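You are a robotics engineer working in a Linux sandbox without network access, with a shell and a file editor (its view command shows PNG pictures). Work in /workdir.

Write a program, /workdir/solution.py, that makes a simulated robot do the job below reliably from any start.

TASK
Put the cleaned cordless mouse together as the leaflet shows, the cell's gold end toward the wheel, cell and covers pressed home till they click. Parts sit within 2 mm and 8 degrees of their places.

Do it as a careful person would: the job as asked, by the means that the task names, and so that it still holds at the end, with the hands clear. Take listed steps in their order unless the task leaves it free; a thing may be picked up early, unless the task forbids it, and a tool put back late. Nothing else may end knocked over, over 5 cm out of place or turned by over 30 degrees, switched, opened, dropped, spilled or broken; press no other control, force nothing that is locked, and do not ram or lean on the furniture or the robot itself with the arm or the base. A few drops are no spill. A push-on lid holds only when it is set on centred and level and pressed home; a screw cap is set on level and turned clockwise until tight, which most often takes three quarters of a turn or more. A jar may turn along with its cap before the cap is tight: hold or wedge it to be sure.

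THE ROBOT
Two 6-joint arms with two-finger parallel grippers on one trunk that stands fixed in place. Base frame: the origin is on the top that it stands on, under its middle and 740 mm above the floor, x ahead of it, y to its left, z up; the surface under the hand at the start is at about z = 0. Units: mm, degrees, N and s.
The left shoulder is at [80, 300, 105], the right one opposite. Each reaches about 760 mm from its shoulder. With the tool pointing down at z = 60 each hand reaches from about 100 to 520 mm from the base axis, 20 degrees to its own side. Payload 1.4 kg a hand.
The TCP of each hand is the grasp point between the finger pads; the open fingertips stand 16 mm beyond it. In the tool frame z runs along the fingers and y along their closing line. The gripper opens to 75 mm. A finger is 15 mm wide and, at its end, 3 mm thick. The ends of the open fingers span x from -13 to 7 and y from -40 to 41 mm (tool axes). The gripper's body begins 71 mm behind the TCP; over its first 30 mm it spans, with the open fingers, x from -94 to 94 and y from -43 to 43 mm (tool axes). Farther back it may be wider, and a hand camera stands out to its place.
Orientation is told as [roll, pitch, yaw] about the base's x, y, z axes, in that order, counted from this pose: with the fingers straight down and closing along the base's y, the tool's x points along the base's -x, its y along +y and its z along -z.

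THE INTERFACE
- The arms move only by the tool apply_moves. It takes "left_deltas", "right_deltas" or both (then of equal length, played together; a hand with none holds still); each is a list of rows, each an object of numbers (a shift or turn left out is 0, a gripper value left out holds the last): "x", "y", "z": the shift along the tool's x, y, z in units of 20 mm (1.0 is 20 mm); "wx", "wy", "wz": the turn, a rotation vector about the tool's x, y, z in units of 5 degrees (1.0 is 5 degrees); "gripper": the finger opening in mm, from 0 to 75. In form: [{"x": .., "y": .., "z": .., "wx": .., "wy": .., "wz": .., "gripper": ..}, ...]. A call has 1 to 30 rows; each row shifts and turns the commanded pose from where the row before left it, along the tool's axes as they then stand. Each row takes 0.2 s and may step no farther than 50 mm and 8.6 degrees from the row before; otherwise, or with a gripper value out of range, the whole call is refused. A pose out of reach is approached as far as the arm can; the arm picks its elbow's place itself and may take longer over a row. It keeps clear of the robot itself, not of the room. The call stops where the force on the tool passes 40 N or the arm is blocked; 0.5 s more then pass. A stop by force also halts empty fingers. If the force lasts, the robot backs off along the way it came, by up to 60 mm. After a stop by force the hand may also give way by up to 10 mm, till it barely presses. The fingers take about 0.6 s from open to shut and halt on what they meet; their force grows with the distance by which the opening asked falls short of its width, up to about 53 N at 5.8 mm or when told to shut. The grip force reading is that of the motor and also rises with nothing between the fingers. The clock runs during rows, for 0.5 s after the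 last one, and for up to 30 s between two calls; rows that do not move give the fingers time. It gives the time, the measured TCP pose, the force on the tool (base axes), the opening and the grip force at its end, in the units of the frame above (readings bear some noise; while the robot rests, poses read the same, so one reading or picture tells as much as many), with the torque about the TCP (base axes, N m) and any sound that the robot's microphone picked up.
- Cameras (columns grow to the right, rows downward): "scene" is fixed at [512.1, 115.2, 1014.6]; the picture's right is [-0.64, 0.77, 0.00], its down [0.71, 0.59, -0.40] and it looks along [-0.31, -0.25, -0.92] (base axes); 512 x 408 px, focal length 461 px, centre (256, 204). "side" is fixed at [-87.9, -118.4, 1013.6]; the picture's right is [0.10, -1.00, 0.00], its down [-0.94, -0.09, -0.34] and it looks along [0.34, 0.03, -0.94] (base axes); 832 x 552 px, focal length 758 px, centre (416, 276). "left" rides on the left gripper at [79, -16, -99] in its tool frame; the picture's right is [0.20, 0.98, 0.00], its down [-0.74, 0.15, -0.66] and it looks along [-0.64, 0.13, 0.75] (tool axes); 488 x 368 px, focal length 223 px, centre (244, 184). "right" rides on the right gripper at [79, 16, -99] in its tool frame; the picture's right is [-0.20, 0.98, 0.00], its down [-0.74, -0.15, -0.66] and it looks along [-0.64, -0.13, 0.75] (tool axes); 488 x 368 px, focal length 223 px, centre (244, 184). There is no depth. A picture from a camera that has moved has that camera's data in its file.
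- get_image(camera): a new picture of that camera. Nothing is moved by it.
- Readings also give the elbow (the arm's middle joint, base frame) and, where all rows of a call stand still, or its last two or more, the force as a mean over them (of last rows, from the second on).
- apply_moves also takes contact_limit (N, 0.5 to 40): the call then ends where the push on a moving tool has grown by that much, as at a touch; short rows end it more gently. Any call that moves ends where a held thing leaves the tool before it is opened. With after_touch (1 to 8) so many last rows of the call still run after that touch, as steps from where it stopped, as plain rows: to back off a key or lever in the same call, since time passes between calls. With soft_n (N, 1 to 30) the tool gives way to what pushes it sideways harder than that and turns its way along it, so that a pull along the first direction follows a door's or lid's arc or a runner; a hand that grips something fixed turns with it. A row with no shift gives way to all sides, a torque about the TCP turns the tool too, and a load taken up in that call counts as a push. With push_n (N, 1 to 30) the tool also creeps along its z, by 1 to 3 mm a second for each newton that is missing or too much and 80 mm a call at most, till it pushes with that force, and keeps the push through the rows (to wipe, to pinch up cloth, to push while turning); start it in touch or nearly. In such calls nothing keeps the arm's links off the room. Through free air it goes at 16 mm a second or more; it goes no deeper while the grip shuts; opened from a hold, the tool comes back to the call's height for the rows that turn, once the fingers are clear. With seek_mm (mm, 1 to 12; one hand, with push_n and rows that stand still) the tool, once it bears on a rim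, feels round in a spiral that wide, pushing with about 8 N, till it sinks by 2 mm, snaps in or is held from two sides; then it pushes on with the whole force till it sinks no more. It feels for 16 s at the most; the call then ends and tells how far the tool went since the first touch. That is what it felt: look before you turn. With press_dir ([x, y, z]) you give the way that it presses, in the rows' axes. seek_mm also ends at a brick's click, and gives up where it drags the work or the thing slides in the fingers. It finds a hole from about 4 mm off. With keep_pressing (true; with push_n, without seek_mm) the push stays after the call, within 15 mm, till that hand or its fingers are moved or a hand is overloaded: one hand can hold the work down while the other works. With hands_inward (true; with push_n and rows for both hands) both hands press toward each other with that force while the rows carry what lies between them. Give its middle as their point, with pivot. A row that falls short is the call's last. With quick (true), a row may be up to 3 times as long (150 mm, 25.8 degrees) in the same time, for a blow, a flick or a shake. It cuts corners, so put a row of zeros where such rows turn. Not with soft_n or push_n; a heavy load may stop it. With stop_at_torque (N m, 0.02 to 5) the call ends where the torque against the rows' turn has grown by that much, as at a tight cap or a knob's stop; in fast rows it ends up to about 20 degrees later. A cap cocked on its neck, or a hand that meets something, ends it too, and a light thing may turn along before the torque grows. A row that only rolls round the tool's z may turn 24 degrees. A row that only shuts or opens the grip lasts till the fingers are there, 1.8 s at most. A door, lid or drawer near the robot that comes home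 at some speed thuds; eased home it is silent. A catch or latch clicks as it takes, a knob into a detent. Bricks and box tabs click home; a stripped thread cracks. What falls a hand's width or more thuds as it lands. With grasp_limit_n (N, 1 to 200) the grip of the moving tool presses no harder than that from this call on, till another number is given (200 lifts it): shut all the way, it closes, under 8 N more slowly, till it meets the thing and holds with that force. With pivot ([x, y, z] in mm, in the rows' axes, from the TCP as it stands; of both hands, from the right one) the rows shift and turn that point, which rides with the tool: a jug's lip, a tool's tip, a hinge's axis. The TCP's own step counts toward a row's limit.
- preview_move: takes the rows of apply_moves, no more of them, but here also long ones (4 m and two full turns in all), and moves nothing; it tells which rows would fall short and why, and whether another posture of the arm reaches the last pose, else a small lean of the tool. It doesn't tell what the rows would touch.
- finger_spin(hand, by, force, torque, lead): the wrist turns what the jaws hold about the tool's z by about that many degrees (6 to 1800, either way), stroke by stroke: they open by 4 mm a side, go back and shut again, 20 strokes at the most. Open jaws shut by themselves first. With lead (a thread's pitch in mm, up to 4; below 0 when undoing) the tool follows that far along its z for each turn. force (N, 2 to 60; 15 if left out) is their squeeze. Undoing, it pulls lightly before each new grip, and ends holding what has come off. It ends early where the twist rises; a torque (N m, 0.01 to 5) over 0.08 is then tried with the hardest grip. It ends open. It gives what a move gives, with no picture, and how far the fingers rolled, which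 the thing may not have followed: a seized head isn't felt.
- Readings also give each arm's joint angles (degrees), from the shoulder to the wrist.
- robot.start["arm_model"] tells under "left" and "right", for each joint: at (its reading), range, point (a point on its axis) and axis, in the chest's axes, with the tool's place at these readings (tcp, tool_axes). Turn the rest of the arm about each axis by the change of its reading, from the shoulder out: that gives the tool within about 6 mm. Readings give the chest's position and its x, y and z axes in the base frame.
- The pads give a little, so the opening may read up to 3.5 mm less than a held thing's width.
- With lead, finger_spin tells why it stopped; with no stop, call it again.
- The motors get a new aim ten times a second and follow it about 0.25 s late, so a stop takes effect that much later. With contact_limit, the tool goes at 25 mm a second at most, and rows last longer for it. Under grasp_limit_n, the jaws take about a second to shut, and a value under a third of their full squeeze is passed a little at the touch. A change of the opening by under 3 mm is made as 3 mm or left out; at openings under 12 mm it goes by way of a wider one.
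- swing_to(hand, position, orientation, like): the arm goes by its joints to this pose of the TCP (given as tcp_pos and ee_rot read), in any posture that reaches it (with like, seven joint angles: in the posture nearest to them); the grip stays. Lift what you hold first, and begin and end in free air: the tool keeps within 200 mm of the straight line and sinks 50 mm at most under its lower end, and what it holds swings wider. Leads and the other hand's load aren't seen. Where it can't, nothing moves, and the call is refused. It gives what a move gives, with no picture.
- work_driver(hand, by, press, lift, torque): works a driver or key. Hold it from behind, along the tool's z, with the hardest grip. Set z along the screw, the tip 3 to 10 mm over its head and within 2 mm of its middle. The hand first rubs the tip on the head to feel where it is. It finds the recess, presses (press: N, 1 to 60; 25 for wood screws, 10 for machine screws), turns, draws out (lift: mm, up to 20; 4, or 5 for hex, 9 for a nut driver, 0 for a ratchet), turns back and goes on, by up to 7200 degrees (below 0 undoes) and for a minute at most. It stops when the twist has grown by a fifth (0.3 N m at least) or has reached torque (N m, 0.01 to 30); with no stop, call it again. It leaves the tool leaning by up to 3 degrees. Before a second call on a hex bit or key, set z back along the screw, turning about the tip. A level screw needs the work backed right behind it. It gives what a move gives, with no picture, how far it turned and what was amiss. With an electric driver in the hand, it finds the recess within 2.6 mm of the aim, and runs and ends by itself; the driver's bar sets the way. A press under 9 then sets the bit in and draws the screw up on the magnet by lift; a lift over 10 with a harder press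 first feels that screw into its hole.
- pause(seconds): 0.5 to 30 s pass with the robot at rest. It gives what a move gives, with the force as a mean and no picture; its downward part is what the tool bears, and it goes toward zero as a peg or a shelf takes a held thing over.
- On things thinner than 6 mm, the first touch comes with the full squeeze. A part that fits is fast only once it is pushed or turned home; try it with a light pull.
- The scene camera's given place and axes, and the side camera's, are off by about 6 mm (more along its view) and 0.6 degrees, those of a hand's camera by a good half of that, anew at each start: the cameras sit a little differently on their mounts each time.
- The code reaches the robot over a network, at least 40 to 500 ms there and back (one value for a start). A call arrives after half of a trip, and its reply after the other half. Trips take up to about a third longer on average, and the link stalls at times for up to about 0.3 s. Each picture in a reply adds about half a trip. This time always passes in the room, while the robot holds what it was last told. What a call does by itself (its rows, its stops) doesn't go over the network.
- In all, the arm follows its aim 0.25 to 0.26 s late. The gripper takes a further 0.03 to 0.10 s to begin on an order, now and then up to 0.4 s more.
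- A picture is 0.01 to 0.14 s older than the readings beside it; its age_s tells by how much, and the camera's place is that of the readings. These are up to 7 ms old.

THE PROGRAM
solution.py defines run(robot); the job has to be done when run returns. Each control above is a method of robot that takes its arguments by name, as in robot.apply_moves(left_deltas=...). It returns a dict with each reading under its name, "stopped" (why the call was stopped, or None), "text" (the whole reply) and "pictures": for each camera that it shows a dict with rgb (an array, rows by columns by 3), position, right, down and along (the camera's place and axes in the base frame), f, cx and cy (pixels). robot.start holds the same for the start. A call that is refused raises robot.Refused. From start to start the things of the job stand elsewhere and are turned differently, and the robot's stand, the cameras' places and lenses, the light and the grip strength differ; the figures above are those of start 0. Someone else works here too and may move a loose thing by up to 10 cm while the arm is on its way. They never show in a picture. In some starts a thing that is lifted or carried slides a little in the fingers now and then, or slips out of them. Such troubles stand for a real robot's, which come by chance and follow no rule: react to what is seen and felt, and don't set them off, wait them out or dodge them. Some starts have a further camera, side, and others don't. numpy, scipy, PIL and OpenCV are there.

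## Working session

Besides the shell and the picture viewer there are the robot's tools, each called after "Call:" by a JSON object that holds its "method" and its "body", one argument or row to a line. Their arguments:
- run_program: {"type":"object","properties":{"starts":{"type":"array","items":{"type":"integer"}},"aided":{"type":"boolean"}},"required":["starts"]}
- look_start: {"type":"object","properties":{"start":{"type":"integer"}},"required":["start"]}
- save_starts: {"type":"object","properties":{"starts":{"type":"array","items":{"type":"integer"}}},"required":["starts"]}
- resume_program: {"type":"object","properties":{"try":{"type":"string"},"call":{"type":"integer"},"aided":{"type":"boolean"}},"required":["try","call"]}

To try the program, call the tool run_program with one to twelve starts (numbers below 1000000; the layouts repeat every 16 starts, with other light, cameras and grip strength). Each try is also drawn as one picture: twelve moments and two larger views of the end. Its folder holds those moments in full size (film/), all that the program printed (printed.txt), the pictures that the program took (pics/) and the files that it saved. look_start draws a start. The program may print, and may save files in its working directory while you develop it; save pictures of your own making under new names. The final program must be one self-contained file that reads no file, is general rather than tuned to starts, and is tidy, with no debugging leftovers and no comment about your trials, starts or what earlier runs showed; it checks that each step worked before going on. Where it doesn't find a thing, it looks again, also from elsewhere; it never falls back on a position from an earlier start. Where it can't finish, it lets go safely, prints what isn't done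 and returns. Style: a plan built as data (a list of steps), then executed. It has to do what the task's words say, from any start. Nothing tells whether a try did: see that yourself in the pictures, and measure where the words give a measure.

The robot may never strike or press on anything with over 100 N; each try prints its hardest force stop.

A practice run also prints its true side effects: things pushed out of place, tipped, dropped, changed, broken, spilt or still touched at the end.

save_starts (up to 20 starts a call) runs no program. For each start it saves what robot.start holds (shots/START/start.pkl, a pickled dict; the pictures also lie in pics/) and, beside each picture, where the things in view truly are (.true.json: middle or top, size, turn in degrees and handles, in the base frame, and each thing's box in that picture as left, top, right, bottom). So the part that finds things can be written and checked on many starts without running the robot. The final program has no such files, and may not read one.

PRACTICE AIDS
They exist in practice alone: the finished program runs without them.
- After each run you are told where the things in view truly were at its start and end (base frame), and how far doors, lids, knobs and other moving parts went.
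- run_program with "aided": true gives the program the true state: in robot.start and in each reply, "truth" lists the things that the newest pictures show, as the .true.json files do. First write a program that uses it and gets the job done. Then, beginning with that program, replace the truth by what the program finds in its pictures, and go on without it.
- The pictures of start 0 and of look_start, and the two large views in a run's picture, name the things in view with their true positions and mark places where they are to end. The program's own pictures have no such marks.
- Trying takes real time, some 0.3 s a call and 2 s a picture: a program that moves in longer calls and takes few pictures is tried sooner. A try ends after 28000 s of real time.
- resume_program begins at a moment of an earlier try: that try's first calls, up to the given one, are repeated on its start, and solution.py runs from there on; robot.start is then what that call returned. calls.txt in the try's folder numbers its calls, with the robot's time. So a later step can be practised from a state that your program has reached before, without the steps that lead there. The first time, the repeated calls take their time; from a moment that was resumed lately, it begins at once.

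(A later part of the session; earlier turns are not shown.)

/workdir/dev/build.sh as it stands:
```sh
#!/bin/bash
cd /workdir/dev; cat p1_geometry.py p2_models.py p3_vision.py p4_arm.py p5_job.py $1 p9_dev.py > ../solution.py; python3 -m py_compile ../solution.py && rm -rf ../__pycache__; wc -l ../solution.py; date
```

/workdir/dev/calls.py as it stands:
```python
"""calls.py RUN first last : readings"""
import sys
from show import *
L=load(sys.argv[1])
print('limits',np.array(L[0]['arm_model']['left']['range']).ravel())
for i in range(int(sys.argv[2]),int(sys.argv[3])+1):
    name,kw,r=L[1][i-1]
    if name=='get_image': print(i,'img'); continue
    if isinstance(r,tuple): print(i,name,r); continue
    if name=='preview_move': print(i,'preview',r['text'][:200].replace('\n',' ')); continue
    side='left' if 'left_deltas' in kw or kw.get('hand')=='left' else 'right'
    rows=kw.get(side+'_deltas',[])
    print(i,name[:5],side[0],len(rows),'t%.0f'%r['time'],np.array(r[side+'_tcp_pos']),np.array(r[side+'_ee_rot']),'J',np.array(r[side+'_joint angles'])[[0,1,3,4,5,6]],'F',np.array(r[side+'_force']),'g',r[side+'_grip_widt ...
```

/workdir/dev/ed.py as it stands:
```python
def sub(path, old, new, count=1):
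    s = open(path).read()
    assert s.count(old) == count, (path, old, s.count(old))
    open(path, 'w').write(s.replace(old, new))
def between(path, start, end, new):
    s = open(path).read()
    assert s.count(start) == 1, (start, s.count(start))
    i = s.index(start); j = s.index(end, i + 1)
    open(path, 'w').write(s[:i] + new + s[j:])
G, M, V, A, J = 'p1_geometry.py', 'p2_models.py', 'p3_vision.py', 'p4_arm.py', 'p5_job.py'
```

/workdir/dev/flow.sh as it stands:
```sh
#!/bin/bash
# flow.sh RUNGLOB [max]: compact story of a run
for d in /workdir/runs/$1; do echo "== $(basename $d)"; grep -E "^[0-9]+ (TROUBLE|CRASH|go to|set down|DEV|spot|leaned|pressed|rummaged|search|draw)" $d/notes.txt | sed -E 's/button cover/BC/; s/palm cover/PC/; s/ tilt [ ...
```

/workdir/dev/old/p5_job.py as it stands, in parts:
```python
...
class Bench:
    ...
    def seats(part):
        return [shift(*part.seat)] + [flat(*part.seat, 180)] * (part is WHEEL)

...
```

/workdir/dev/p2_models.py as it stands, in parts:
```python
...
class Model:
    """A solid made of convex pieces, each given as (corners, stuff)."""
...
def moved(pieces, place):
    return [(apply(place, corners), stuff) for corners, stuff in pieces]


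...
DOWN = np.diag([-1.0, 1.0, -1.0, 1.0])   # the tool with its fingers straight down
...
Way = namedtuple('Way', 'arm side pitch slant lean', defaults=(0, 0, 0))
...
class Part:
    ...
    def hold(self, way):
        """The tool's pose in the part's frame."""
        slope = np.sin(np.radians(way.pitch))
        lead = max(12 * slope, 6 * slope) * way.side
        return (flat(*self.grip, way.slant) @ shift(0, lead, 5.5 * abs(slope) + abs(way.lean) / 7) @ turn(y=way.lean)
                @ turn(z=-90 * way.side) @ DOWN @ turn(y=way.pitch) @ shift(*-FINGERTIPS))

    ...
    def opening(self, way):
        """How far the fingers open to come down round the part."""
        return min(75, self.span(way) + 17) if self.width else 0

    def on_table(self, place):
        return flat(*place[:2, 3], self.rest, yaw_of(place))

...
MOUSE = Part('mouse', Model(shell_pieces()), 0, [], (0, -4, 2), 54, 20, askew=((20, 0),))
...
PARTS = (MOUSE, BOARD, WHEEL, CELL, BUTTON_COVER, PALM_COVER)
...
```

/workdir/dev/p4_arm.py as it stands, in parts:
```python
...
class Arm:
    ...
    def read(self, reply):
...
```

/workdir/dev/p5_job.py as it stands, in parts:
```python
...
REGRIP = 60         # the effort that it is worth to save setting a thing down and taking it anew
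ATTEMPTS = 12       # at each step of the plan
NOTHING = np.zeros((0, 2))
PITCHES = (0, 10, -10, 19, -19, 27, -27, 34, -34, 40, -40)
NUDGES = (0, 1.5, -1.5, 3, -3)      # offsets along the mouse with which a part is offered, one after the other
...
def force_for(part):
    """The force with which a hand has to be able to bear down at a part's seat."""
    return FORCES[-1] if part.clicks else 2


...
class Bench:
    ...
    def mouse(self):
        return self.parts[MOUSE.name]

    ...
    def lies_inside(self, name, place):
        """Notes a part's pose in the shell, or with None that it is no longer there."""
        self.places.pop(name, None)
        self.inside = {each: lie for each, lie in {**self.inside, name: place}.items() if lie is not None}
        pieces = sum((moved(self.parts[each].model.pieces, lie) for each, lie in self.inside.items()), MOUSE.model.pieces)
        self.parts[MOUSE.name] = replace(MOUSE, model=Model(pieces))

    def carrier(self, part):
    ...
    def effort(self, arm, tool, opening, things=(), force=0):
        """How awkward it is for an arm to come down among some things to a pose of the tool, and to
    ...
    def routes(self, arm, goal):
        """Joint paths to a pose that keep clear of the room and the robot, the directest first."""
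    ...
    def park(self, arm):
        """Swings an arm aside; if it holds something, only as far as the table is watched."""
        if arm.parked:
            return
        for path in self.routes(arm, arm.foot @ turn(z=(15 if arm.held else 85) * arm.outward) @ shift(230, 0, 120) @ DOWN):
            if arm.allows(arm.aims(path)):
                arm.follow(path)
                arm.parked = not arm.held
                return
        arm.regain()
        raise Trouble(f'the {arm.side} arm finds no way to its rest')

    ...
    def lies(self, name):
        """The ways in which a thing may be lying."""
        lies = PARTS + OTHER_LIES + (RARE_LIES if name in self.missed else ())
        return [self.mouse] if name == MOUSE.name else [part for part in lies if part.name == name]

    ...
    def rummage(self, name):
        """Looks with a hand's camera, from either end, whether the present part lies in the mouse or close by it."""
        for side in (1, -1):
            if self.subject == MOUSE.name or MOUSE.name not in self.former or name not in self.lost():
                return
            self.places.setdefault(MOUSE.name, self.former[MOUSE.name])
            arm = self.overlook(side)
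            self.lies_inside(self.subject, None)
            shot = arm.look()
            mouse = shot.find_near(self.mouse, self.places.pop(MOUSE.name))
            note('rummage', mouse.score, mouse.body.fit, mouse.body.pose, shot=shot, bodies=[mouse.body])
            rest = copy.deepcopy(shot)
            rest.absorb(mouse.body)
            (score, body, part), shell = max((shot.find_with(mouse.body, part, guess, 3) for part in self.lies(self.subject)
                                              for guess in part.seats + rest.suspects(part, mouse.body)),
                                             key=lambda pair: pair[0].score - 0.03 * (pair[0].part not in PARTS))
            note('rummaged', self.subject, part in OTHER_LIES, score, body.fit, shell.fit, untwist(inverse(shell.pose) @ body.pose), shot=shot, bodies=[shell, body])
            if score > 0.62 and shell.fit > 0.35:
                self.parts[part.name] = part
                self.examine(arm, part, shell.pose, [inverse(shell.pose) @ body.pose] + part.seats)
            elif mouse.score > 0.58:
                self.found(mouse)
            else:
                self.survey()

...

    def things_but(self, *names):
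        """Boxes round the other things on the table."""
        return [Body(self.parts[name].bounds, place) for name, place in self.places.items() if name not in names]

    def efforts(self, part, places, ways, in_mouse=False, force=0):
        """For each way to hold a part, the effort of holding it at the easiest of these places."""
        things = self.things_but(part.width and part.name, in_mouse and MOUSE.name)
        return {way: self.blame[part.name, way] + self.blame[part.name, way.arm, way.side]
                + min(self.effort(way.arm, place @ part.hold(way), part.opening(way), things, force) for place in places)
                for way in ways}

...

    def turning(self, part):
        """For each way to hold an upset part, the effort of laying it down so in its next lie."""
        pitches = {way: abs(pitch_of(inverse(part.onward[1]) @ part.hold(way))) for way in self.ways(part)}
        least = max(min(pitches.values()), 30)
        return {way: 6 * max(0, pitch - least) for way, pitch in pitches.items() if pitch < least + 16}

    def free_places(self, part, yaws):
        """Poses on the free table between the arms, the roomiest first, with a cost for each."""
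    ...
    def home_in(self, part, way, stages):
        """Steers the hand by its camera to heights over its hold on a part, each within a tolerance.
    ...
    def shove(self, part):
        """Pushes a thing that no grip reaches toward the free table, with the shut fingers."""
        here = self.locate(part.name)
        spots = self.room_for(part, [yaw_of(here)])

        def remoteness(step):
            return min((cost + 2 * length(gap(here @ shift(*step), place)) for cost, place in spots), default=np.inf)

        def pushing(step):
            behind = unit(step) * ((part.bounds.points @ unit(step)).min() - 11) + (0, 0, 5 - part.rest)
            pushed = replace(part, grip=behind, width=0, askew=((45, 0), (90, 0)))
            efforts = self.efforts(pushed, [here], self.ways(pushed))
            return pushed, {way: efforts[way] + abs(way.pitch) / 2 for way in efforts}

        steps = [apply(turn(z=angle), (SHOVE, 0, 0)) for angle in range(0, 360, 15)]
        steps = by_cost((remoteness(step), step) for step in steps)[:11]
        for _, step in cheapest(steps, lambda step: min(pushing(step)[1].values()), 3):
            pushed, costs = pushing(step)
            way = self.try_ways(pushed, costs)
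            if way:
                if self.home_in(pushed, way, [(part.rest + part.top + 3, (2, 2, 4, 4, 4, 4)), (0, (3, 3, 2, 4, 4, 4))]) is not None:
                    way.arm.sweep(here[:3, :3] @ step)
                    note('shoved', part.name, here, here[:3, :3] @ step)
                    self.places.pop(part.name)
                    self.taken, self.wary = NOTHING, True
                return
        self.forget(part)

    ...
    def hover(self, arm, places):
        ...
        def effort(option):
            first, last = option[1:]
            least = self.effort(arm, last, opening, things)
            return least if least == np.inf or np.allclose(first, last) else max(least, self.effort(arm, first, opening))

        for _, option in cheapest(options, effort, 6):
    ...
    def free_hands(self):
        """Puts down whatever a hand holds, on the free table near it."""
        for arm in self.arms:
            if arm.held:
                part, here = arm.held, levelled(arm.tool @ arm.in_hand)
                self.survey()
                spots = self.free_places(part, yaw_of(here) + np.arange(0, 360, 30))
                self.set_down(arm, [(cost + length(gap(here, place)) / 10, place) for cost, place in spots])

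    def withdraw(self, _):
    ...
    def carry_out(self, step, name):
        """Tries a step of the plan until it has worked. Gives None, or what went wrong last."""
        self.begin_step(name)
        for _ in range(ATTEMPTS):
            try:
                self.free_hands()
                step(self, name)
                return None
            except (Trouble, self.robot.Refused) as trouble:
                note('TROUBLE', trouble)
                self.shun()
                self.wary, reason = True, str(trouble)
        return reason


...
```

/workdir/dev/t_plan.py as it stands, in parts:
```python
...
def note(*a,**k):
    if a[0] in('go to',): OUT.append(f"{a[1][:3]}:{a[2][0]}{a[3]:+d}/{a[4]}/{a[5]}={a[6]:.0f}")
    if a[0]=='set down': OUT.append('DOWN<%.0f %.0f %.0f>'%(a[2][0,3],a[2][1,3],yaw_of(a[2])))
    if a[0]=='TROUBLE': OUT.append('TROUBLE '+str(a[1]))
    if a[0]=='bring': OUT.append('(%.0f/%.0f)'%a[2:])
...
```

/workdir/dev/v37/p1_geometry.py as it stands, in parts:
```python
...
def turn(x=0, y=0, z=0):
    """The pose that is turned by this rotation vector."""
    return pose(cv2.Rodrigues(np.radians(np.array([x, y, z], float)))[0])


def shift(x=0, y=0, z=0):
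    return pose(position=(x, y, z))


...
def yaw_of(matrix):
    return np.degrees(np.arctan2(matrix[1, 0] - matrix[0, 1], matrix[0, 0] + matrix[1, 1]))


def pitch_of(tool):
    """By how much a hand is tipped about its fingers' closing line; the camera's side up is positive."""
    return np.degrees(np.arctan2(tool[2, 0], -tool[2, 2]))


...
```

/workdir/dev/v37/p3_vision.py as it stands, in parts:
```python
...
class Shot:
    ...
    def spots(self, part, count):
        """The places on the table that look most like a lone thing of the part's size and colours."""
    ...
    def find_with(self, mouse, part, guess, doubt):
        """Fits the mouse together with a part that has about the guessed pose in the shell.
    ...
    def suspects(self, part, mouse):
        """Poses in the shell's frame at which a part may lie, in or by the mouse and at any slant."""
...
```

```bash
cd /workdir/dev; grep -l CRASH ../runs/03[0-7]*/notes.txt; cat > final.sh <<'EOF'
#!/bin/bash
# the final program: the sources without the development notes
cd /workdir/dev; cat p1_geometry.py p2_models.py p3_vision.py p4_arm.py p5_job.py | grep -v -E "^\s*note\(" | python3 -c "import sys; print(sys.stdin.read().rstrip())" > ${1:-../solution.py}
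python3 lint.py ${1:-../solution.py}; wc -l ${1:-../solution.py}; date
EOF
chmod +x final.sh; cat > lint.py <<'EOF'
import ast,sys,re,collections
src=open(sys.argv[1]).read(); tree=ast.parse(src)
for k,l in enumerate(src.split('\n'),1):
    if len(l)>120: print('long',k,len(l),l.strip()[:70])
    if l!=l.rstrip(): print('trailing',k)
loads=collections.Counter()
for n in ast.walk(tree):
    if isinstance(n,ast.Name) and isinstance(n.ctx,ast.Load): loads[n.id]+=1
    if isinstance(n,ast.Attribute) and isinstance(n.ctx,ast.Load): loads[n.attr]+=1
for n in ast.walk(tree):
    if isinstance(n,(ast.FunctionDef,ast.ClassDef)) and not loads[n.name] and not n.name.startswith('__') and n.name!='run': print('unused def',n.name)
    if isinstance(n,ast.Attribute) and isinstance(n.ctx,ast.Store) and not loads[n.attr]: print('unused attr',n.attr)
    if isinstance(n,ast.Name) and isinstance(n.ctx,ast.Store) and not loads[n.id] and n.id!='_': print('unused name',n.id,n.lineno)
    if isinstance(n,ast.alias) and not loads[(n.asname or n.name).split('.')[0]]: print('unused import',n.name)
    if isinstance(n,ast.FunctionDef):
        L={m.id for m in ast.walk(n) if isinstance(m,ast.Name) and isinstance(m.ctx,ast.Load)}
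        for m in ast.walk(n):
            if isinstance(m,ast.Name) and isinstance(m.ctx,ast.Store) and m.id not in L and m.id!='_': print('unused local',n.name,m.id)
        for a in n.args.args:
            if a.arg not in L and a.arg not in('self','_'): print('unused arg',n.name,a.arg)
if 'note' in loads: print('note is still used')
EOF
./final.sh /tmp/final.py; python3 -m pyflakes /tmp/final.py 2>&1 | head -5; python3 -m pycodestyle --version 2>&1 | head -1
```

```text
long 1162 122 pieces = sum((moved(self.parts[each].model.pieces, lie) for each, lie 
long 1258 124 for path in self.routes(arm, arm.foot @ turn(z=(15 if arm.held else 85
long 1336 124 (score, body, part), shell = max((shot.find_with(mouse.body, part, gue
long 1513 125 turns = [(0, 0)] + [pair for slant, lean in part.askew for pair in ite
long 1514 126 return [Way(*way, *pair) for way in itertools.product(self.arms, (1, -
long 1524 121 + min(self.effort(way.arm, place @ part.hold(way), part.opening(way), 
long 1536 123 pitches = {way: pitch_of(part.seats[0] @ part.hold(way)) for way in se
long 1539 124 return {way: efforts[way] + min(abs(pitches[way] - best) * 1.3, 30) + 
long 1669 132 if self.home_in(pushed, way, [(part.rest + part.top + 3, (2, 2, 4, 4, 
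long 1731 121 return least if least == np.inf or np.allclose(first, last) else max(l
1992 /tmp/final.py
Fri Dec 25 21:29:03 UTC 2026
python3.13: No module named pyflakes
python3.13: No module named pycodestyle
```

```bash
cd /workdir/dev; cat > e1.py <<'EOF'
from ed import *
sub(J, """        pieces = sum((moved(self.parts[each].model.pieces, lie) for each, lie in self.inside.items()), MOUSE.model.pieces)
        self.parts[MOUSE.name] = replace(MOUSE, model=Model(pieces))
""", """        contents = [moved(self.parts[each].model.pieces, lie) for each, lie in self.inside.items()]
        self.parts[MOUSE.name] = replace(MOUSE, model=Model(sum(contents, MOUSE.model.pieces)))
""")
sub(J, """        for path in self.routes(arm, arm.foot @ turn(z=(15 if arm.held else 85) * arm.outward) @ shift(230, 0, 120) @ DOWN):
""", """        rest = arm.foot @ turn(z=(15 if arm.held else 85) * arm.outward) @ shift(230, 0, 120) @ DOWN
        for path in self.routes(arm, rest):
""")
between(J, "            (score, body, part), shell = max((shot.find_with(mouse.body", "            note('rummaged'", """            pairs = [shot.find_with(mouse.body, part, guess, 3) for part in self.lies(self.subject)
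                     for guess in part.seats + rest.suspects(part, mouse.body)]
            (score, body, part), shell = max(pairs, key=lambda pair: pair[0].score - 0.03 * (pair[0].part not in PARTS))
""")
between(J, "        turns = [(0, 0)] +", "\n    def things_but", """        \"\"\"All the ways in which a part may be taken.\"\"\"
        askew = [pair for slant, lean in part.askew for pair in itertools.product({slant, -slant}, {lean, -lean})]
        return [Way(*way, slant, lean) for way in itertools.product(self.arms, (1, -1), PITCHES)
                for slant, lean in [(0, 0)] + askew if slant > -90]
""")
sub(J, """                + min(self.effort(way.arm, place @ part.hold(way), part.opening(way), things, force) for place in places)
""", """                + min(self.effort(way.arm, at @ part.hold(way), part.opening(way), things, force) for at in places)
""")
between(J, "        pitches = {way: pitch_of(part.seats[0]", "\n    def turning", """        pitches = {way: pitch_of(part.seats[0] @ part.hold(way)) for way in self.ways(part)}
        ways = [way for way in pitches if least < pitches[way] < most and not (way.slant or way.lean)]
        efforts = self.efforts(part, [mouse @ seat for seat in part.seats], ways, True, force_for(part))
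        return {way: efforts[way] + min(abs(pitches[way] - best) * 1.3, 30) + max(0, -part.view * way.side)
                for way in ways}
""")
sub(J, """                if self.home_in(pushed, way, [(part.rest + part.top + 3, (2, 2, 4, 4, 4, 4)), (0, (3, 3, 2, 4, 4, 4))]) is not None:
""", """                stages = [(part.rest + part.top + 3, (2, 2, 4, 4, 4, 4)), (0, (3, 3, 2, 4, 4, 4))]
                if self.home_in(pushed, way, stages) is not None:
""")
sub(J, """            return least if least == np.inf or np.allclose(first, last) else max(least, self.effort(arm, first, opening))
""", """            if least == np.inf or np.allclose(first, last):
                return least
            return max(least, self.effort(arm, first, opening))
""")
sub(J, """        \"\"\"Puts down whatever a hand holds, on the free table near it.\"\"\"""", """        \"\"\"Puts down whatever a hand holds, on the free table near it or else right under it.\"\"\"""")
sub(J, """                spots = self.free_places(part, yaw_of(here) + np.arange(0, 360, 30))
""", """                spots = self.free_places(part, yaw_of(here) + np.arange(0, 360, 30))
                spots.append((10 * REGRIP, part.on_table(here)))
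""")
sub(J, """            except (Trouble, self.robot.Refused) as trouble:
                note('TROUBLE', trouble)
""", """            except (Trouble, self.robot.Refused, *BAD_FITS) as trouble:
                note('TROUBLE' if not isinstance(trouble, BAD_FITS) else 'CRASH', trouble if not isinstance(trouble, BAD_FITS) else traceback.format_exc())
""")
sub(J, """NOTHING = np.zeros((0, 2))
""", """BAD_FITS = (LookupError, ValueError, cv2.error)     # what a picture that makes no sense may raise
NOTHING = np.zeros((0, 2))
""")
EOF
python3 e1.py && rm e1.py; ./final.sh /tmp/final.py; export OMP_NUM_THREADS=1; python3 t_plan.py '[3,14]' | cut -c1-300
```

```text
2001 /tmp/final.py
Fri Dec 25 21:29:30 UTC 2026
3 mou:l-1/0/0=0 DOWN<270 20 -120> (6/0) boa:r-1/10/0=0 (3/0) whe:r+1/10/0=0 (44/1) cel:r+1/10/0=0 (0/0) but:r-1/0/0=0 (0/0) pal:r+1/0/0=0 19s
14 mou:l-1/0/-20=0 DOWN<190 40 -135> (19/0) boa:r-1/10/0=0 (15/0) whe:l-1/0/0=0 (30/16) cel:r+1/10/0=0 (1/0) but:r-1/0/0=0 (4/4) pal:r+1/0/0=0 19s
```

```bash
cd /workdir/dev; ./build.sh; ls ../runs/037_start189 ../runs/037_start189/film | head -30; df -h /workdir | tail -1; du -sh ../runs
```

```text
2062 ../solution.py
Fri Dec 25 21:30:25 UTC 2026
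../runs/037_start189:
calls.txt
film
film.png
log.pkl
notes.txt
pics
printed.txt
solution.py

../runs/037_start189/film:
00_0s.png
01_74s.png
02_116s.png
03_189s.png
04_300s.png
05_414s.png
06_614s.png
07_818s.png
08_938s.png
09_1156s.png
10_1298s.png
11_1599s.png
/dev/vda        252G   10G   72G  13% /
8.4G	../runs
```

Call:
{"method": "run_program", "body": {
  "starts": [166,167,168,169,185,186,188,190,191,192,194,205],
  "aided": false
}}

```text
start 166: the program ran to its end; ended at 577 s after 282 calls; force stops 0; side effects: none; picture: runs/040_start166/film.png
truly, at the start (base frame, mm): mouse bottom shell middle [370.0, 165.0, 10.0], turned 8.0 degrees; mouse board middle [123.0, 96.0, 8.0], turned -6.0 degrees; mouse wheel middle [272.0, -113.0, 12.0], turned -92.0 degrees; penlight cell middle [289.0, 78.0, 7.0], turned -71.0 degrees; button cover middle [131.0, -97.0, 14.0], turned 95.0 degrees; palm cover middle [290.0, -215.0, 15.0], turned -53.0 degrees; wheel holder middle [268.0, 155.0, 5.0], turned -90.0 degrees; cell rest middle [218.0, 230.0, 3.0], turned -90.0 degrees; leaflet middle [539.0, -46.0, 133.0], turned -87.0 degrees
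truly, at the end (base frame, mm): mouse bottom shell middle [234.0, 9.0, 10.0], turned 74.0 degrees; mouse board middle [213.0, 14.0, 13.0], turned 75.0 degrees; mouse wheel middle [209.0, 15.0, 19.0], turned -105.0 degrees; penlight cell middle [254.0, 3.0, 14.0], turned 74.0 degrees; button cover middle [208.0, 16.0, 20.0], turned 75.0 degrees; palm cover middle [260.0, 1.0, 20.0], turned 74.0 degrees; cell rest middle [218.0, 230.0, 3.0], turned -90.0 degrees; pack cover middle [228.0, 850.0, 20.0], turned -90.0 degrees; battery pack shell middle [228.0, 850.0, 16.0], turned -90.0 degrees; wheel holder middle [268.0, 155.0, 5.0], turned -90.0 degrees

start 167: the program ran to its end; ended at 547 s after 306 calls; force stops 0; side effects: none; picture: runs/040_start167/film.png
truly, at the start (base frame, mm): mouse bottom shell middle [205.0, -246.0, 10.0], turned 57.0 degrees; mouse board middle [188.0, 162.0, 8.0], turned -103.0 degrees; mouse wheel middle [192.0, -40.0, 12.0], turned 97.0 degrees; penlight cell middle [280.0, 48.0, 7.0], turned 66.0 degrees; button cover middle [114.0, 6.0, 14.0], turned -133.0 degrees; palm cover middle [368.0, 0.0, 15.0], turned 179.0 degrees; wheel holder middle [268.0, 205.0, 5.0], turned -90.0 degrees; cell rest middle [218.0, 280.0, 3.0], turned -90.0 degrees; leaflet middle [557.0, 70.0, 133.0], turned -91.0 degrees
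truly, at the end (base frame, mm): mouse bottom shell middle [291.0, -98.0, 10.0], turned 45.0 degrees; mouse board middle [275.0, -82.0, 13.0], turned 44.0 degrees; mouse wheel middle [272.0, -80.0, 19.0], turned 45.0 degrees; penlight cell middle [306.0, -113.0, 13.0], turned 44.0 degrees; button cover middle [272.0, -78.0, 20.0], turned 44.0 degrees; palm cover middle [310.0, -117.0, 20.0], turned 44.0 degrees; cell rest middle [218.0, 280.0, 3.0], turned -90.0 degrees; wheel holder middle [268.0, 205.0, 5.0], turned -90.0 degrees

start 168: the program ran to its end; ended at 522 s after 240 calls; force stops 0; side effects: none; picture: runs/040_start168/film.png
truly, at the start (base frame, mm): mouse bottom shell middle [204.0, -49.0, 10.0], turned 173.0 degrees; mouse board middle [461.0, 182.0, 8.0], turned 124.0 degrees; mouse wheel middle [323.0, 61.0, 12.0], turned -102.0 degrees; penlight cell middle [374.0, 159.0, 7.0], turned 10.0 degrees; button cover middle [168.0, 212.0, 14.0], turned -113.0 degrees; palm cover middle [308.0, -151.0, 15.0], turned 135.0 degrees; cell rest middle [268.0, 230.0, 3.0], turned -90.0 degrees; wheel holder middle [318.0, 155.0, 5.0], turned -90.0 degrees; leaflet middle [599.0, 23.0, 133.0], turned -91.0 degrees; scorched cell middle [279.0, 635.0, 13.0], turned -90.0 degrees; spare cell rest middle [278.0, 635.0, 3.0], turned -90.0 degrees
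truly, at the end (base frame, mm): mouse bottom shell middle [213.0, 13.0, 10.0], turned 92.0 degrees; mouse board middle [191.0, 12.0, 13.0], turned 92.0 degrees; mouse wheel middle [187.0, 12.0, 19.0], turned -88.0 degrees; penlight cell middle [234.0, 14.0, 13.0], turned 91.0 degrees; button cover middle [186.0, 12.0, 20.0], turned 92.0 degrees; palm cover middle [241.0, 14.0, 20.0], turned 93.0 degrees; scorched cell middle [279.0, 635.0, 13.0], turned -90.0 degrees; spare cell rest middle [278.0, 635.0, 3.0], turned -90.0 degrees; cell rest middle [268.0, 230.0, 3.0], turned -90.0 degrees; pack cover middle [278.0, 850.0, 20.0], turned -90.0 degrees; battery pack shell middle [278.0, 850.0, 16.0], turned -90.0 degrees

start 169: the program ran to its end; ended at 576 s after 266 calls; force stops 0; side effects: none; picture: runs/040_start169/film.png
truly, at the start (base frame, mm): mouse bottom shell middle [161.0, -16.0, 10.0], turned -100.0 degrees; mouse board middle [341.0, 29.0, 8.0], turned -15.0 degrees; mouse wheel middle [255.0, 158.0, 12.0], turned 88.0 degrees; penlight cell middle [346.0, 290.0, 7.0], turned 20.0 degrees; button cover middle [359.0, 118.0, 14.0], turned -3.0 degrees; palm cover middle [207.0, -126.0, 15.0], turned -36.0 degrees; wheel holder middle [318.0, 205.0, 5.0], turned -90.0 degrees; cell rest middle [268.0, 280.0, 3.0], turned -90.0 degrees; leaflet middle [586.0, 52.0, 133.0], turned -79.0 degrees; scorched cell middle [279.0, 685.0, 13.0], turned -90.0 degrees; spare cell rest middle [278.0, 685.0, 3.0], turned -90.0 degrees
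truly, at the end (base frame, mm): mouse bottom shell middle [204.0, 13.0, 10.0], turned 90.0 degrees; mouse board middle [182.0, 14.0, 13.0], turned 88.0 degrees; mouse wheel middle [178.0, 13.0, 19.0], turned 89.0 degrees; penlight cell middle [224.0, 13.0, 14.0], turned 91.0 degrees; button cover middle [176.0, 12.0, 20.0], turned 91.0 degrees; palm cover middle [231.0, 13.0, 20.0], turned 91.0 degrees; scorched cell middle [279.0, 685.0, 13.0], turned -90.0 degrees; spare cell rest middle [278.0, 685.0, 3.0], turned -90.0 degrees; cell rest middle [268.0, 280.0, 3.0], turned -90.0 degrees; wheel holder middle [318.0, 205.0, 5.0], turned -90.0 degrees

start 185: the program ran to its end; ended at 515 s after 273 calls; force stops 0; side effects: none; picture: runs/040_start185/film.png
truly, at the start (base frame, mm): mouse bottom shell middle [161.0, -16.0, 10.0], turned -100.0 degrees; mouse board middle [341.0, 29.0, 8.0], turned -15.0 degrees; mouse wheel middle [255.0, 158.0, 12.0], turned 88.0 degrees; penlight cell middle [346.0, 290.0, 7.0], turned 20.0 degrees; button cover middle [359.0, 118.0, 14.0], turned -3.0 degrees; palm cover middle [207.0, -126.0, 15.0], turned -36.0 degrees; wheel holder middle [318.0, 205.0, 5.0], turned -90.0 degrees; cell rest middle [268.0, 280.0, 3.0], turned -90.0 degrees; leaflet middle [586.0, 52.0, 133.0], turned -79.0 degrees
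truly, at the end (base frame, mm): mouse bottom shell middle [198.0, 11.0, 10.0], turned 89.0 degrees; mouse board middle [176.0, 11.0, 13.0], turned 88.0 degrees; mouse wheel middle [172.0, 11.0, 19.0], turned 88.0 degrees; penlight cell middle [218.0, 11.0, 14.0], turned 88.0 degrees; button cover middle [170.0, 12.0, 20.0], turned 87.0 degrees; palm cover middle [225.0, 10.0, 20.0], turned 88.0 degrees; cell rest middle [268.0, 280.0, 3.0], turned -90.0 degrees; wheel holder middle [318.0, 205.0, 5.0], turned -90.0 degrees

start 186: the program ran to its end; ended at 712 s after 376 calls; force stops 0; side effects: none; picture: runs/040_start186/film.png
truly, at the start (base frame, mm): mouse bottom shell middle [149.0, -34.0, 10.0], turned -164.0 degrees; mouse board middle [354.0, 133.0, 8.0], turned 162.0 degrees; mouse wheel middle [301.0, 23.0, 12.0], turned 137.0 degrees; penlight cell middle [139.0, 321.0, 7.0], turned 174.0 degrees; button cover middle [81.0, 135.0, 14.0], turned -135.0 degrees; palm cover middle [245.0, -75.0, 15.0], turned -160.0 degrees; wheel holder middle [318.0, 205.0, 5.0], turned -90.0 degrees; cell rest middle [268.0, 280.0, 3.0], turned -90.0 degrees; leaflet middle [575.0, 33.0, 133.0], turned -87.0 degrees; scorched cell middle [279.0, 685.0, 13.0], turned -90.0 degrees; spare cell rest middle [278.0, 685.0, 3.0], turned -90.0 degrees
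truly, at the end (base frame, mm): mouse bottom shell middle [187.0, 63.0, 10.0], turned 105.0 degrees; mouse board middle [166.0, 58.0, 13.0], turned 104.0 degrees; mouse wheel middle [162.0, 57.0, 19.0], turned -75.0 degrees; penlight cell middle [208.0, 68.0, 14.0], turned 106.0 degrees; button cover middle [161.0, 56.0, 20.0], turned 104.0 degrees; palm cover middle [214.0, 70.0, 20.0], turned 105.0 degrees; scorched cell middle [279.0, 685.0, 13.0], turned -90.0 degrees; spare cell rest middle [278.0, 685.0, 3.0], turned -90.0 degrees; cell rest middle [268.0, 280.0, 3.0], turned -90.0 degrees; wheel holder middle [318.0, 205.0, 5.0], turned -90.0 degrees; pack cover middle [278.0, 900.0, 20.0], turned -90.0 degrees; battery pack shell middle [278.0, 900.0, 16.0], turned -90.0 degrees

start 188: the program ran to its end; ended at 1243 s after 574 calls; force stops 0; side effects: none; picture: runs/040_start188/film.png
truly, at the start (base frame, mm): mouse bottom shell middle [158.0, 21.0, 10.0], turned -129.0 degrees; mouse board middle [187.0, 141.0, 8.0], turned -171.0 degrees; mouse wheel middle [248.0, 134.0, 12.0], turned 124.0 degrees; penlight cell middle [162.0, 260.0, 7.0], turned -97.0 degrees; button cover middle [333.0, 106.0, 14.0], turned 156.0 degrees; palm cover middle [61.0, -121.0, 15.0], turned -156.0 degrees; wheel holder middle [268.0, 255.0, 5.0], turned -90.0 degrees; cell rest middle [218.0, 330.0, 3.0], turned -90.0 degrees; leaflet middle [499.0, 14.0, 133.0], turned -94.0 degrees
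truly, at the end (base frame, mm): mouse bottom shell middle [236.0, 24.0, 10.0], turned -127.0 degrees; mouse board middle [254.0, 10.0, 13.0], turned -129.0 degrees; mouse wheel middle [257.0, 8.0, 19.0], turned -128.0 degrees; penlight cell middle [220.0, 37.0, 14.0], turned -127.0 degrees; button cover middle [258.0, 8.0, 20.0], turned -126.0 degrees; palm cover middle [215.0, 40.0, 20.0], turned -127.0 degrees; scorched cell middle [229.0, 735.0, 13.0], turned -90.0 degrees; cell rest middle [218.0, 330.0, 3.0], turned -90.0 degrees; spare cell rest middle [228.0, 735.0, 3.0], turned -90.0 degrees; wheel holder middle [268.0, 255.0, 5.0], turned -90.0 degrees

start 190: the program ran to its end; ended at 556 s after 281 calls; force stops 0; side effects: none; picture: runs/040_start190/film.png
truly, at the start (base frame, mm): mouse bottom shell middle [88.0, 131.0, 10.0], turned 170.0 degrees; mouse board middle [101.0, -10.0, 8.0], turned -134.0 degrees; mouse wheel middle [247.0, 91.0, 12.0], turned -167.0 degrees; penlight cell middle [284.0, -22.0, 7.0], turned 61.0 degrees; button cover middle [154.0, -128.0, 14.0], turned 63.0 degrees; palm cover middle [320.0, -112.0, 15.0], turned -177.0 degrees; cell rest middle [268.0, 230.0, 3.0], turned -90.0 degrees; wheel holder middle [318.0, 155.0, 5.0], turned -90.0 degrees; leaflet middle [593.0, -109.0, 133.0], turned -94.0 degrees; scorched cell middle [279.0, 635.0, 13.0], turned -90.0 degrees; spare cell rest middle [278.0, 635.0, 3.0], turned -90.0 degrees
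truly, at the end (base frame, mm): mouse bottom shell middle [189.0, 44.0, 10.0], turned -134.0 degrees; mouse board middle [205.0, 29.0, 13.0], turned -133.0 degrees; mouse wheel middle [208.0, 26.0, 19.0], turned -134.0 degrees; penlight cell middle [174.0, 58.0, 13.0], turned -133.0 degrees; button cover middle [208.0, 25.0, 20.0], turned -134.0 degrees; palm cover middle [169.0, 63.0, 20.0], turned -133.0 degrees; scorched cell middle [279.0, 635.0, 13.0], turned -90.0 degrees; spare cell rest middle [278.0, 635.0, 3.0], turned -90.0 degrees; cell rest middle [268.0, 230.0, 3.0], turned -90.0 degrees

start 191: the program ran to its end; ended at 1171 s after 513 calls; force stops 0; side effects: none; picture: runs/040_start191/film.png
truly, at the start (base frame, mm): mouse bottom shell middle [180.0, -224.0, 10.0], turned 153.0 degrees; mouse board middle [438.0, -169.0, 8.0], turned -7.0 degrees; mouse wheel middle [323.0, 177.0, 12.0], turned -68.0 degrees; penlight cell middle [320.0, -94.0, 7.0], turned 45.0 degrees; button cover middle [193.0, -30.0, 14.0], turned 56.0 degrees; palm cover middle [295.0, -200.0, 15.0], turned 77.0 degrees; leaflet middle [609.0, -199.0, 133.0], turned -84.0 degrees; scorched cell middle [279.0, 485.0, 13.0], turned -90.0 degrees; spare cell rest middle [278.0, 485.0, 3.0], turned -90.0 degrees; cell rest middle [268.0, 80.0, 3.0], turned -90.0 degrees; wheel holder middle [318.0, 5.0, 5.0], turned -90.0 degrees; pack cover middle [278.0, 700.0, 20.0], turned -90.0 degrees; battery pack shell middle [278.0, 700.0, 16.0], turned -90.0 degrees; leaflet middle [587.0, 700.0, 133.0], turned -90.0 degrees
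truly, at the end (base frame, mm): mouse bottom shell middle [215.0, 170.0, 10.0], turned 135.0 degrees; mouse board middle [199.0, 155.0, 13.0], turned 133.0 degrees; mouse wheel middle [196.0, 152.0, 19.0], turned -46.0 degrees; penlight cell middle [230.0, 185.0, 13.0], turned 137.0 degrees; button cover middle [196.0, 151.0, 20.0], turned 135.0 degrees; palm cover middle [235.0, 190.0, 20.0], turned 135.0 degrees; scorched cell middle [279.0, 485.0, 13.0], turned -90.0 degrees; spare cell rest middle [278.0, 485.0, 3.0], turned -90.0 degrees; pack cover middle [278.0, 700.0, 20.0], turned -90.0 degrees; battery pack shell middle [278.0, 700.0, 16.0], turned -90.0 degrees

start 192: the program ran to its end; ended at 837 s after 411 calls; force stops 0; side effects: none; picture: runs/040_start192/film.png
truly, at the start (base frame, mm): mouse bottom shell middle [265.0, 178.0, 10.0], turned -116.0 degrees; mouse board middle [192.0, -316.0, 8.0], turned -93.0 degrees; mouse wheel middle [285.0, -147.0, 12.0], turned 2.0 degrees; penlight cell middle [198.0, -60.0, 7.0], turned -169.0 degrees; button cover middle [237.0, -216.0, 14.0], turned 116.0 degrees; palm cover middle [274.0, -318.0, 15.0], turned 163.0 degrees; leaflet middle [570.0, -262.0, 133.0], turned -87.0 degrees; scorched cell middle [279.0, 485.0, 13.0], turned -90.0 degrees; spare cell rest middle [278.0, 485.0, 3.0], turned -90.0 degrees; cell rest middle [268.0, 80.0, 3.0], turned -90.0 degrees; wheel holder middle [318.0, 5.0, 5.0], turned -90.0 degrees; pack cover middle [278.0, 700.0, 20.0], turned -90.0 degrees; battery pack shell middle [278.0, 700.0, 16.0], turned -90.0 degrees; leaflet middle [587.0, 700.0, 133.0], turned -90.0 degrees
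truly, at the end (base frame, mm): mouse bottom shell middle [163.0, 120.0, 10.0], turned 132.0 degrees; mouse board middle [146.0, 105.0, 13.0], turned 134.0 degrees; mouse wheel middle [144.0, 102.0, 19.0], turned -47.0 degrees; penlight cell middle [178.0, 134.0, 13.0], turned 132.0 degrees; button cover middle [142.0, 102.0, 20.0], turned 132.0 degrees; palm cover middle [183.0, 138.0, 20.0], turned 132.0 degrees; scorched cell middle [279.0, 485.0, 13.0], turned -90.0 degrees; spare cell rest middle [278.0, 485.0, 3.0], turned -90.0 degrees; pack cover middle [278.0, 700.0, 20.0], turned -90.0 degrees; battery pack shell middle [278.0, 700.0, 16.0], turned -90.0 degrees

start 194: the program ran to its end; ended at 605 s after 289 calls; force stops 0; side effects: none; picture: runs/040_start194/film.png
truly, at the start (base frame, mm): mouse bottom shell middle [354.0, -154.0, 10.0], turned -46.0 degrees; mouse board middle [162.0, 19.0, 8.0], turned -104.0 degrees; mouse wheel middle [189.0, 176.0, 12.0], turned 12.0 degrees; penlight cell middle [49.0, -79.0, 7.0], turned 7.0 degrees; button cover middle [314.0, -258.0, 14.0], turned -168.0 degrees; palm cover middle [171.0, -345.0, 15.0], turned -121.0 degrees; leaflet middle [567.0, -209.0, 133.0], turned -91.0 degrees; scorched cell middle [279.0, 485.0, 13.0], turned -90.0 degrees; spare cell rest middle [278.0, 485.0, 3.0], turned -90.0 degrees; cell rest middle [268.0, 80.0, 3.0], turned -90.0 degrees; wheel holder middle [318.0, 5.0, 5.0], turned -90.0 degrees; pack cover middle [278.0, 700.0, 20.0], turned -90.0 degrees; battery pack shell middle [278.0, 700.0, 16.0], turned -90.0 degrees; leaflet middle [587.0, 700.0, 133.0], turned -90.0 degrees
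truly, at the end (base frame, mm): mouse bottom shell middle [208.0, -51.0, 10.0], turned -60.0 degrees; mouse board middle [228.0, -40.0, 13.0], turned -60.0 degrees; mouse wheel middle [231.0, -39.0, 19.0], turned -60.0 degrees; penlight cell middle [190.0, -62.0, 13.0], turned -60.0 degrees; button cover middle [232.0, -38.0, 20.0], turned -59.0 degrees; palm cover middle [185.0, -65.0, 20.0], turned -58.0 degrees; scorched cell middle [279.0, 485.0, 13.0], turned -90.0 degrees; spare cell rest middle [278.0, 485.0, 3.0], turned -90.0 degrees; pack cover middle [278.0, 700.0, 20.0], turned -90.0 degrees; battery pack shell middle [278.0, 700.0, 16.0], turned -90.0 degrees

start 205: the program ran to its end; ended at 945 s after 533 calls; force stops 0; side effects: none; picture: runs/040_start205/film.png
truly, at the start (base frame, mm): mouse bottom shell middle [255.0, -35.0, 10.0], turned -25.0 degrees; mouse board middle [341.0, -147.0, 8.0], turned 43.0 degrees; mouse wheel middle [348.0, 104.0, 12.0], turned 159.0 degrees; penlight cell middle [215.0, 322.0, 7.0], turned -58.0 degrees; button cover middle [127.0, -182.0, 14.0], turned -8.0 degrees; palm cover middle [291.0, -232.0, 15.0], turned -136.0 degrees; wheel holder middle [268.0, 155.0, 5.0], turned -90.0 degrees; cell rest middle [218.0, 230.0, 3.0], turned -90.0 degrees; leaflet middle [525.0, 37.0, 133.0], turned -96.0 degrees; scorched cell middle [229.0, 635.0, 13.0], turned -90.0 degrees; spare cell rest middle [228.0, 635.0, 3.0], turned -90.0 degrees
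truly, at the end (base frame, mm): mouse bottom shell middle [216.0, -7.0, 10.0], turned 90.0 degrees; mouse board middle [194.0, -7.0, 13.0], turned 89.0 degrees; mouse wheel middle [191.0, -7.0, 19.0], turned -90.0 degrees; penlight cell middle [237.0, -7.0, 14.0], turned 90.0 degrees; button cover middle [189.0, -7.0, 20.0], turned 90.0 degrees; palm cover middle [244.0, -7.0, 20.0], turned 91.0 degrees; scorched cell middle [229.0, 635.0, 13.0], turned -90.0 degrees; spare cell rest middle [228.0, 635.0, 3.0], turned -90.0 degrees; cell rest middle [218.0, 230.0, 3.0], turned -90.0 degrees; pack cover middle [228.0, 850.0, 20.0], turned -90.0 degrees; battery pack shell middle [228.0, 850.0, 16.0], turned -90.0 degrees; wheel holder middle [268.0, 155.0, 5.0], turned -90.0 degrees
```

```bash
cd /workdir; grep -l CRASH runs/040*/notes.txt; cat runs/040*/printed.txt; for d in runs/040_*; do echo "$(basename $d): $(grep -E 'TROUBLE|pressed False|draw out|shoved' $d/notes.txt | sed -E 's/TROUBLE/!/; s/button cover/BC/; s/palm cover/PC/; s/\(stopped in row.*hand\)://; s/; the commanded.*//' | cut -c1-70 | tr '\n' '|')"; done; dev/flow.sh '040_start188' 60 | cut -c1-2500;  dev/flow.sh '040_start191' 60 | cut -c1-2500
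```

```text
040_start166: 
040_start167: 85 ! the board slipped|
040_start168: 
040_start169: 68 ! the board is not home|83 draw out 2.14 11.96 0.90|
040_start185: 
040_start186: 109 ! the board is not home|130 draw out 1.36 13.37 0.88|
040_start188: 216 ! the BC has slid in the fingers|226 ! the BC slipped|362 draw out 2.13 9.42 0.46|427 pressed False|429 ! the PC is not home|459 pressed False|461 ! the PC is not home|476 draw out 7.04 10.61 0.26|482 ! the PC has slid in the fingers|
040_start190: 17 ! the mouse has slid in the fingers|
040_start191: 23 ! the mouse has slid in the fingers|28 ! the mouse slipped|53 ! the mouse has slid in the fingers|62 ! the mouse slipped|363 ! the PC slipped|384 ! the PC slipped|405 ! the PC slipped|
040_start192: 54 ! the grip on the board failed|66 ! the grip on the board failed|
040_start194: 40 ! the board was lost from view|
040_start205: 187 draw out 1.18 11.80 0.89|215 draw out 1.02 15.40 0.91|376 shoved BC <114.0 -197.6 0.0 yaw -8.0 tilt 0.0> [43.4 -33.8 0.0]|
== 040_start188
9 mouse L -1 10 0 0 3|10 see18 29 <203 31 4 -119>|12 see18 34 <210 41 -4 -109>|20 board L -1 0 0 0 15|21 see16 88 <182 156 0 -171>|32 see18 85 <243 35 4 -129>|63 wheel L 1 0 0 0 14|64 see12 80 <248 147 10 -57>|82 see21 84 <241 35 4 -130>|101 cell L -1 27 0 0 39|102 see7 86 <161 262 15 -96>|116 set down cell <230 -60 7 90> 25|132 cell R 1 10 0 0 18|133 see7 91 <211 -53 7 89>|153 see30 70 <222 50 -0 -129>|187 9+|193 mouse R 1 19 0 0 6|194 see30 74 <220 40 2 -129>|203 BC L -1 0 0 0 2|204 see29 78 <331 114 -3 155>|215 see30 67 <240 36 3 -129>|216 !! the BC has slid in the fingers|222 set down BC <230 -80 0 -129> [20 -17 18] -40|226 !! the BC slipped|234 mouse R 1 19 0 0 11|235 see30 71 <218 42 3 -129>|239 BC R -1 0 0 0 0|240 see29 82 <216 -75 5 -133>|259 see30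 82 <228 44 9 -129>|277 9+|284 PC R 1 0 0 0 27|285 see29 76 <36 -98 2 -156>|293 PC L -1 -10 22 -8 58|294 see29 83 <68 -104 4 -157>|311 set down PC <210 -60 0 -150> -13|325 PC R 1 -10 0 0 30|326 see29 81 <197 -56 3 -153>|339 see34 73 <222 46 8 -130>|362 draw out 2 9 0|393 9-|396 17-|407 PC L -1 0 0 0 0|409 see34 75 <238 38 5 -128>|418 9-|421 17-|424 27-|427 32-|427 pressed-|429 !! the PC is not home|435 PC R -1 0 0 0 0|437 see34 85 <226 44 12 -129>|450 9-|453 17-|456 27-|459 32-|459 pressed-|461 !! the PC is not home|465 PC R 1 10 0 0 26|466 see35 78 <222 45 6 -127>|476 draw out 7 10 0|
== 040_start191
9 mouse L -1 -34 0 0 50|10 see18 74 <164 -247 16 154>|23 !! the mouse has slid in the fingers|28 !! the mouse slipped|40 mouse L -1 -27 -20 0 72|41 see18 73 <164 -238 14 149>|53 !! the mouse has slid in the fingers|62 !! the mouse slipped|68 mouse L -1 0 0 0 20|69 see18 84 <312 332 0 -66>|82 set down mouse <210 160 0 135> -0|97 board R -1 0 0 0 0|98 see16 88 <438 -158 -0 -7>|116 set down board <170 40 0 -90> -0|131 board L -1 10 0 0 8|132 see16 83 <172 9 1 -89>|145 see18 83 <207 156 3 134>|173 wheel L 1 10 0 0 3|174 see12 90 <320 171 11 113>|185 see21 85 <213 160 1 135>|204 cell R 1 0 0 0 0|205 see7 89 <317 -85 11 44>|216 set down cell <270 -80 7 120> -0|231 cell L 1 19 0 0 10|232 see7 92 <268 -104 12 120>|246 see30 83 <214 172 -2 134>|295 9+|301 mouse L 1 19 0 0 6|302 see30 84 <214 166 -1 135>|305 BC L 1 0 0 0 41|306 see29 78 <182 -48 2 56>|318 see30 79 <215 162 2 135>|340 9+|348 PC R 1 0 0 0 0|349 see29 89 <296 -196 -1 77>|363 !! the PC slipped|369 PC R 1 10 0 0 13|370 see29 87 <288 -190 -2 77>|384 !! the PC slipped|391 PC R -1 10 -22 0 23|392 see29 78 <277 -187 -1 78>|405 !! the PC slipped|413 PC R -1 10 0 0 13|414 see29 74 <266 -166 -1 64>|425 set down PC <210 -20 0 30>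 9|440 PC L 1 0 0 0 2|441 see29 73 <213 -48 2 31>|458 see34 81 <218 162 2 135>|482 9-|485 17-|490 PC L 1 0 0 0 0|492 see34 88 <216 165 1 135>|504 9-|507 17-|510 27+|510 pressed+|
```

```bash
cd /workdir; awk '($1>=9 && $1<=66) || ($1>=346 && $1<=425)' runs/040_start191/notes.txt | grep -v -E "survey|bring" | cut -c1-120 | awk '/near/{last=$0; next} /track/{tr=$0; next} {if(last){print "   " last; print "   " tr; last=""} print}'; cd dev; python3 calls.py 040_start191 358 365 | cut -c1-200
```

```text
9 go to mouse left -1 -34 0 0 50.21
10 spot mouse 18 0.74 0.74 <164.0 -247.0 16.6 yaw 154.5 tilt 4.4>
   20 near [-0.4 -0.7 -0.2 0.1 0.6 0.3]
   20 track mouse 0.72 0.74 [0.1 -0.2 -0.9 -0.1 -0.1 0.0]
21 gripped 52.40 [1.1 4.2 -1.1]
23 feel 0.38 0.12 [1.9 -2.4 -20.3 31.2 0.6 -1.9]
23 TROUBLE the mouse has slid in the fingers
28 TROUBLE the mouse slipped
32 set out inf ((276.37 <210.0 160.0 0.0 yaw 135.0 tilt 0.0>) (287.09 <170.0 120.0 0.0 yaw 135.0 tilt 0.0>))
40 go to mouse left -1 -27 -20 0 72.26
41 spot mouse 18 0.73 0.68 <164.1 -238.5 14.5 yaw 149.2 tilt 0.8>
   50 near [1.0 -0.3 1.5 -0.2 -0.0 -0.1]
   50 track mouse 0.72 0.65 [-0.3 -0.9 0.5 0.0 -0.2 0.0]
51 gripped 51.10 [0.3 4.2 -1.4]
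53 feel 0.60 0.47 [1.0 10.4 -0.5 0.5 4.9 -3.3]
53 TROUBLE the mouse has slid in the fingers
62 TROUBLE the mouse slipped
65 set out 348.33 ((278.24 <210.0 160.0 0.0 yaw 135.0 tilt 0.0>) (286.97 <170.0 120.0 0.0 yaw 135.0 tilt 0.0>))
348 go to palm cover right 1 0 0 0 0.00
349 spot palm cover 29 0.89 0.94 <296.2 -196.2 -1.6 yaw 77.0 tilt 1.1>
   355 near [0.8 0.3 1.3 0.4 -0.2 0.7]
   355 track palm cover 0.82 0.75 [0.3 -0.4 1.4 -0.2 -0.4 0.4]
356 gripped 52.70 [-2.3 3.7 0.6]
358 feel 0.81 0.80 [-0.3 2.3 0.4 1.1 1.3 -0.4]
363 TROUBLE the palm cover slipped
369 go to palm cover right 1 10 0 0 13.33
370 spot palm cover 29 0.87 0.86 <288.8 -190.6 -2.8 yaw 77.3 tilt 1.9>
   379 near [-1.2 -0.0 1.6 -0.5 -0.1 0.5]
   379 track palm cover 0.84 0.85 [-0.6 0.3 0.8 -0.1 0.2 0.0]
380 gripped 52.70 [-2.2 2.3 0.7]
384 TROUBLE the palm cover slipped
391 go to palm cover right -1 10 -22 0 23.37
392 spot palm cover 29 0.78 0.74 <277.6 -187.2 -1.1 yaw 78.5 tilt 0.7>
   397 near [0.4 -0.4 0.6 0.4 0.5 0.4]
   397 track palm cover 0.79 0.68 [-0.3 0.3 0.2 0.6 -0.1 0.1]
398 gripped 57.50 [-1.7 3.1 1.0]
400 feel 0.69 0.55 [5.5 1.7 0.1 2.5 3.9 23.5]
405 TROUBLE the palm cover slipped
413 go to palm cover right -1 10 0 0 13.33
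414 spot palm cover 29 0.74 0.65 <266.7 -166.7 -1.3 yaw 64.1 tilt 0.4>
   419 near [-0.1 0.2 0.9 -0.8 -0.2 0.3]
   419 track palm cover 0.79 0.79 [-0.7 -0.2 0.8 -0.3 1.0 0.5]
420 gripped 53.40 [-1.1 3.5 0.6]
422 feel 0.74 0.59 [0.1 0.1 -0.5 -0.3 0.3 0.7]
425 feel 0.82 0.75 [-0.1 0.2 0.2 0.9 0.6 0.2]
425 set down palm cover <210.0 -20.0 0.0 yaw 30.0 tilt 0.0> [0.0 0.0 0.0] 9.69
limits [-148.  173.  -88.  118.    0.    0.    2.  175.  -88.   88.    2.  178. -118.  118.]
358 img
359 preview every row is in reach
360 apply r 21 t784 [ 282.6 -155.4  110.1] [  5.1  -3.1 -11.4] J [ 25.9   0.7 107.   66.7  87.8  37.3] F [ 0.1 -0.3 -0.1] g 25.5  stopped in row 9 (right hand): the held thing left the tool; the comma
361 apply r 5 t786 [ 281.6 -156.1  151.8] [  4.9  -2.8 -11.4] J [25.9  0.9 97.4 76.5 87.8 37.3] F [-1.1 -0.7 -1.3] g 0.0   
362 swing r 0 t787 [ 280.7 -156.8  152. ] [  4.8  -2.7 -11.5] J [25.8  0.9 97.4 76.8 87.8 37.2] F [-0.2  0.1  0.2] g 0.0   
363 pause r 0 t789 [ 280.6 -156.8  152. ] [  4.8  -2.7 -11.5] J [25.8  0.9 97.4 76.8 87.8 37.2] F [ 0.3  0.7 -0.6] g 0.0   
364 preview every row is in reach
365 apply r 24 t794 [  76.  -530.6  116.8] [  1.6  -4.3 -86.3] J [-87.1  -3.3 109.1  69.9  88.3  -0.8] F [ 1.5 -1.8  1. ] g 0.0   
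```

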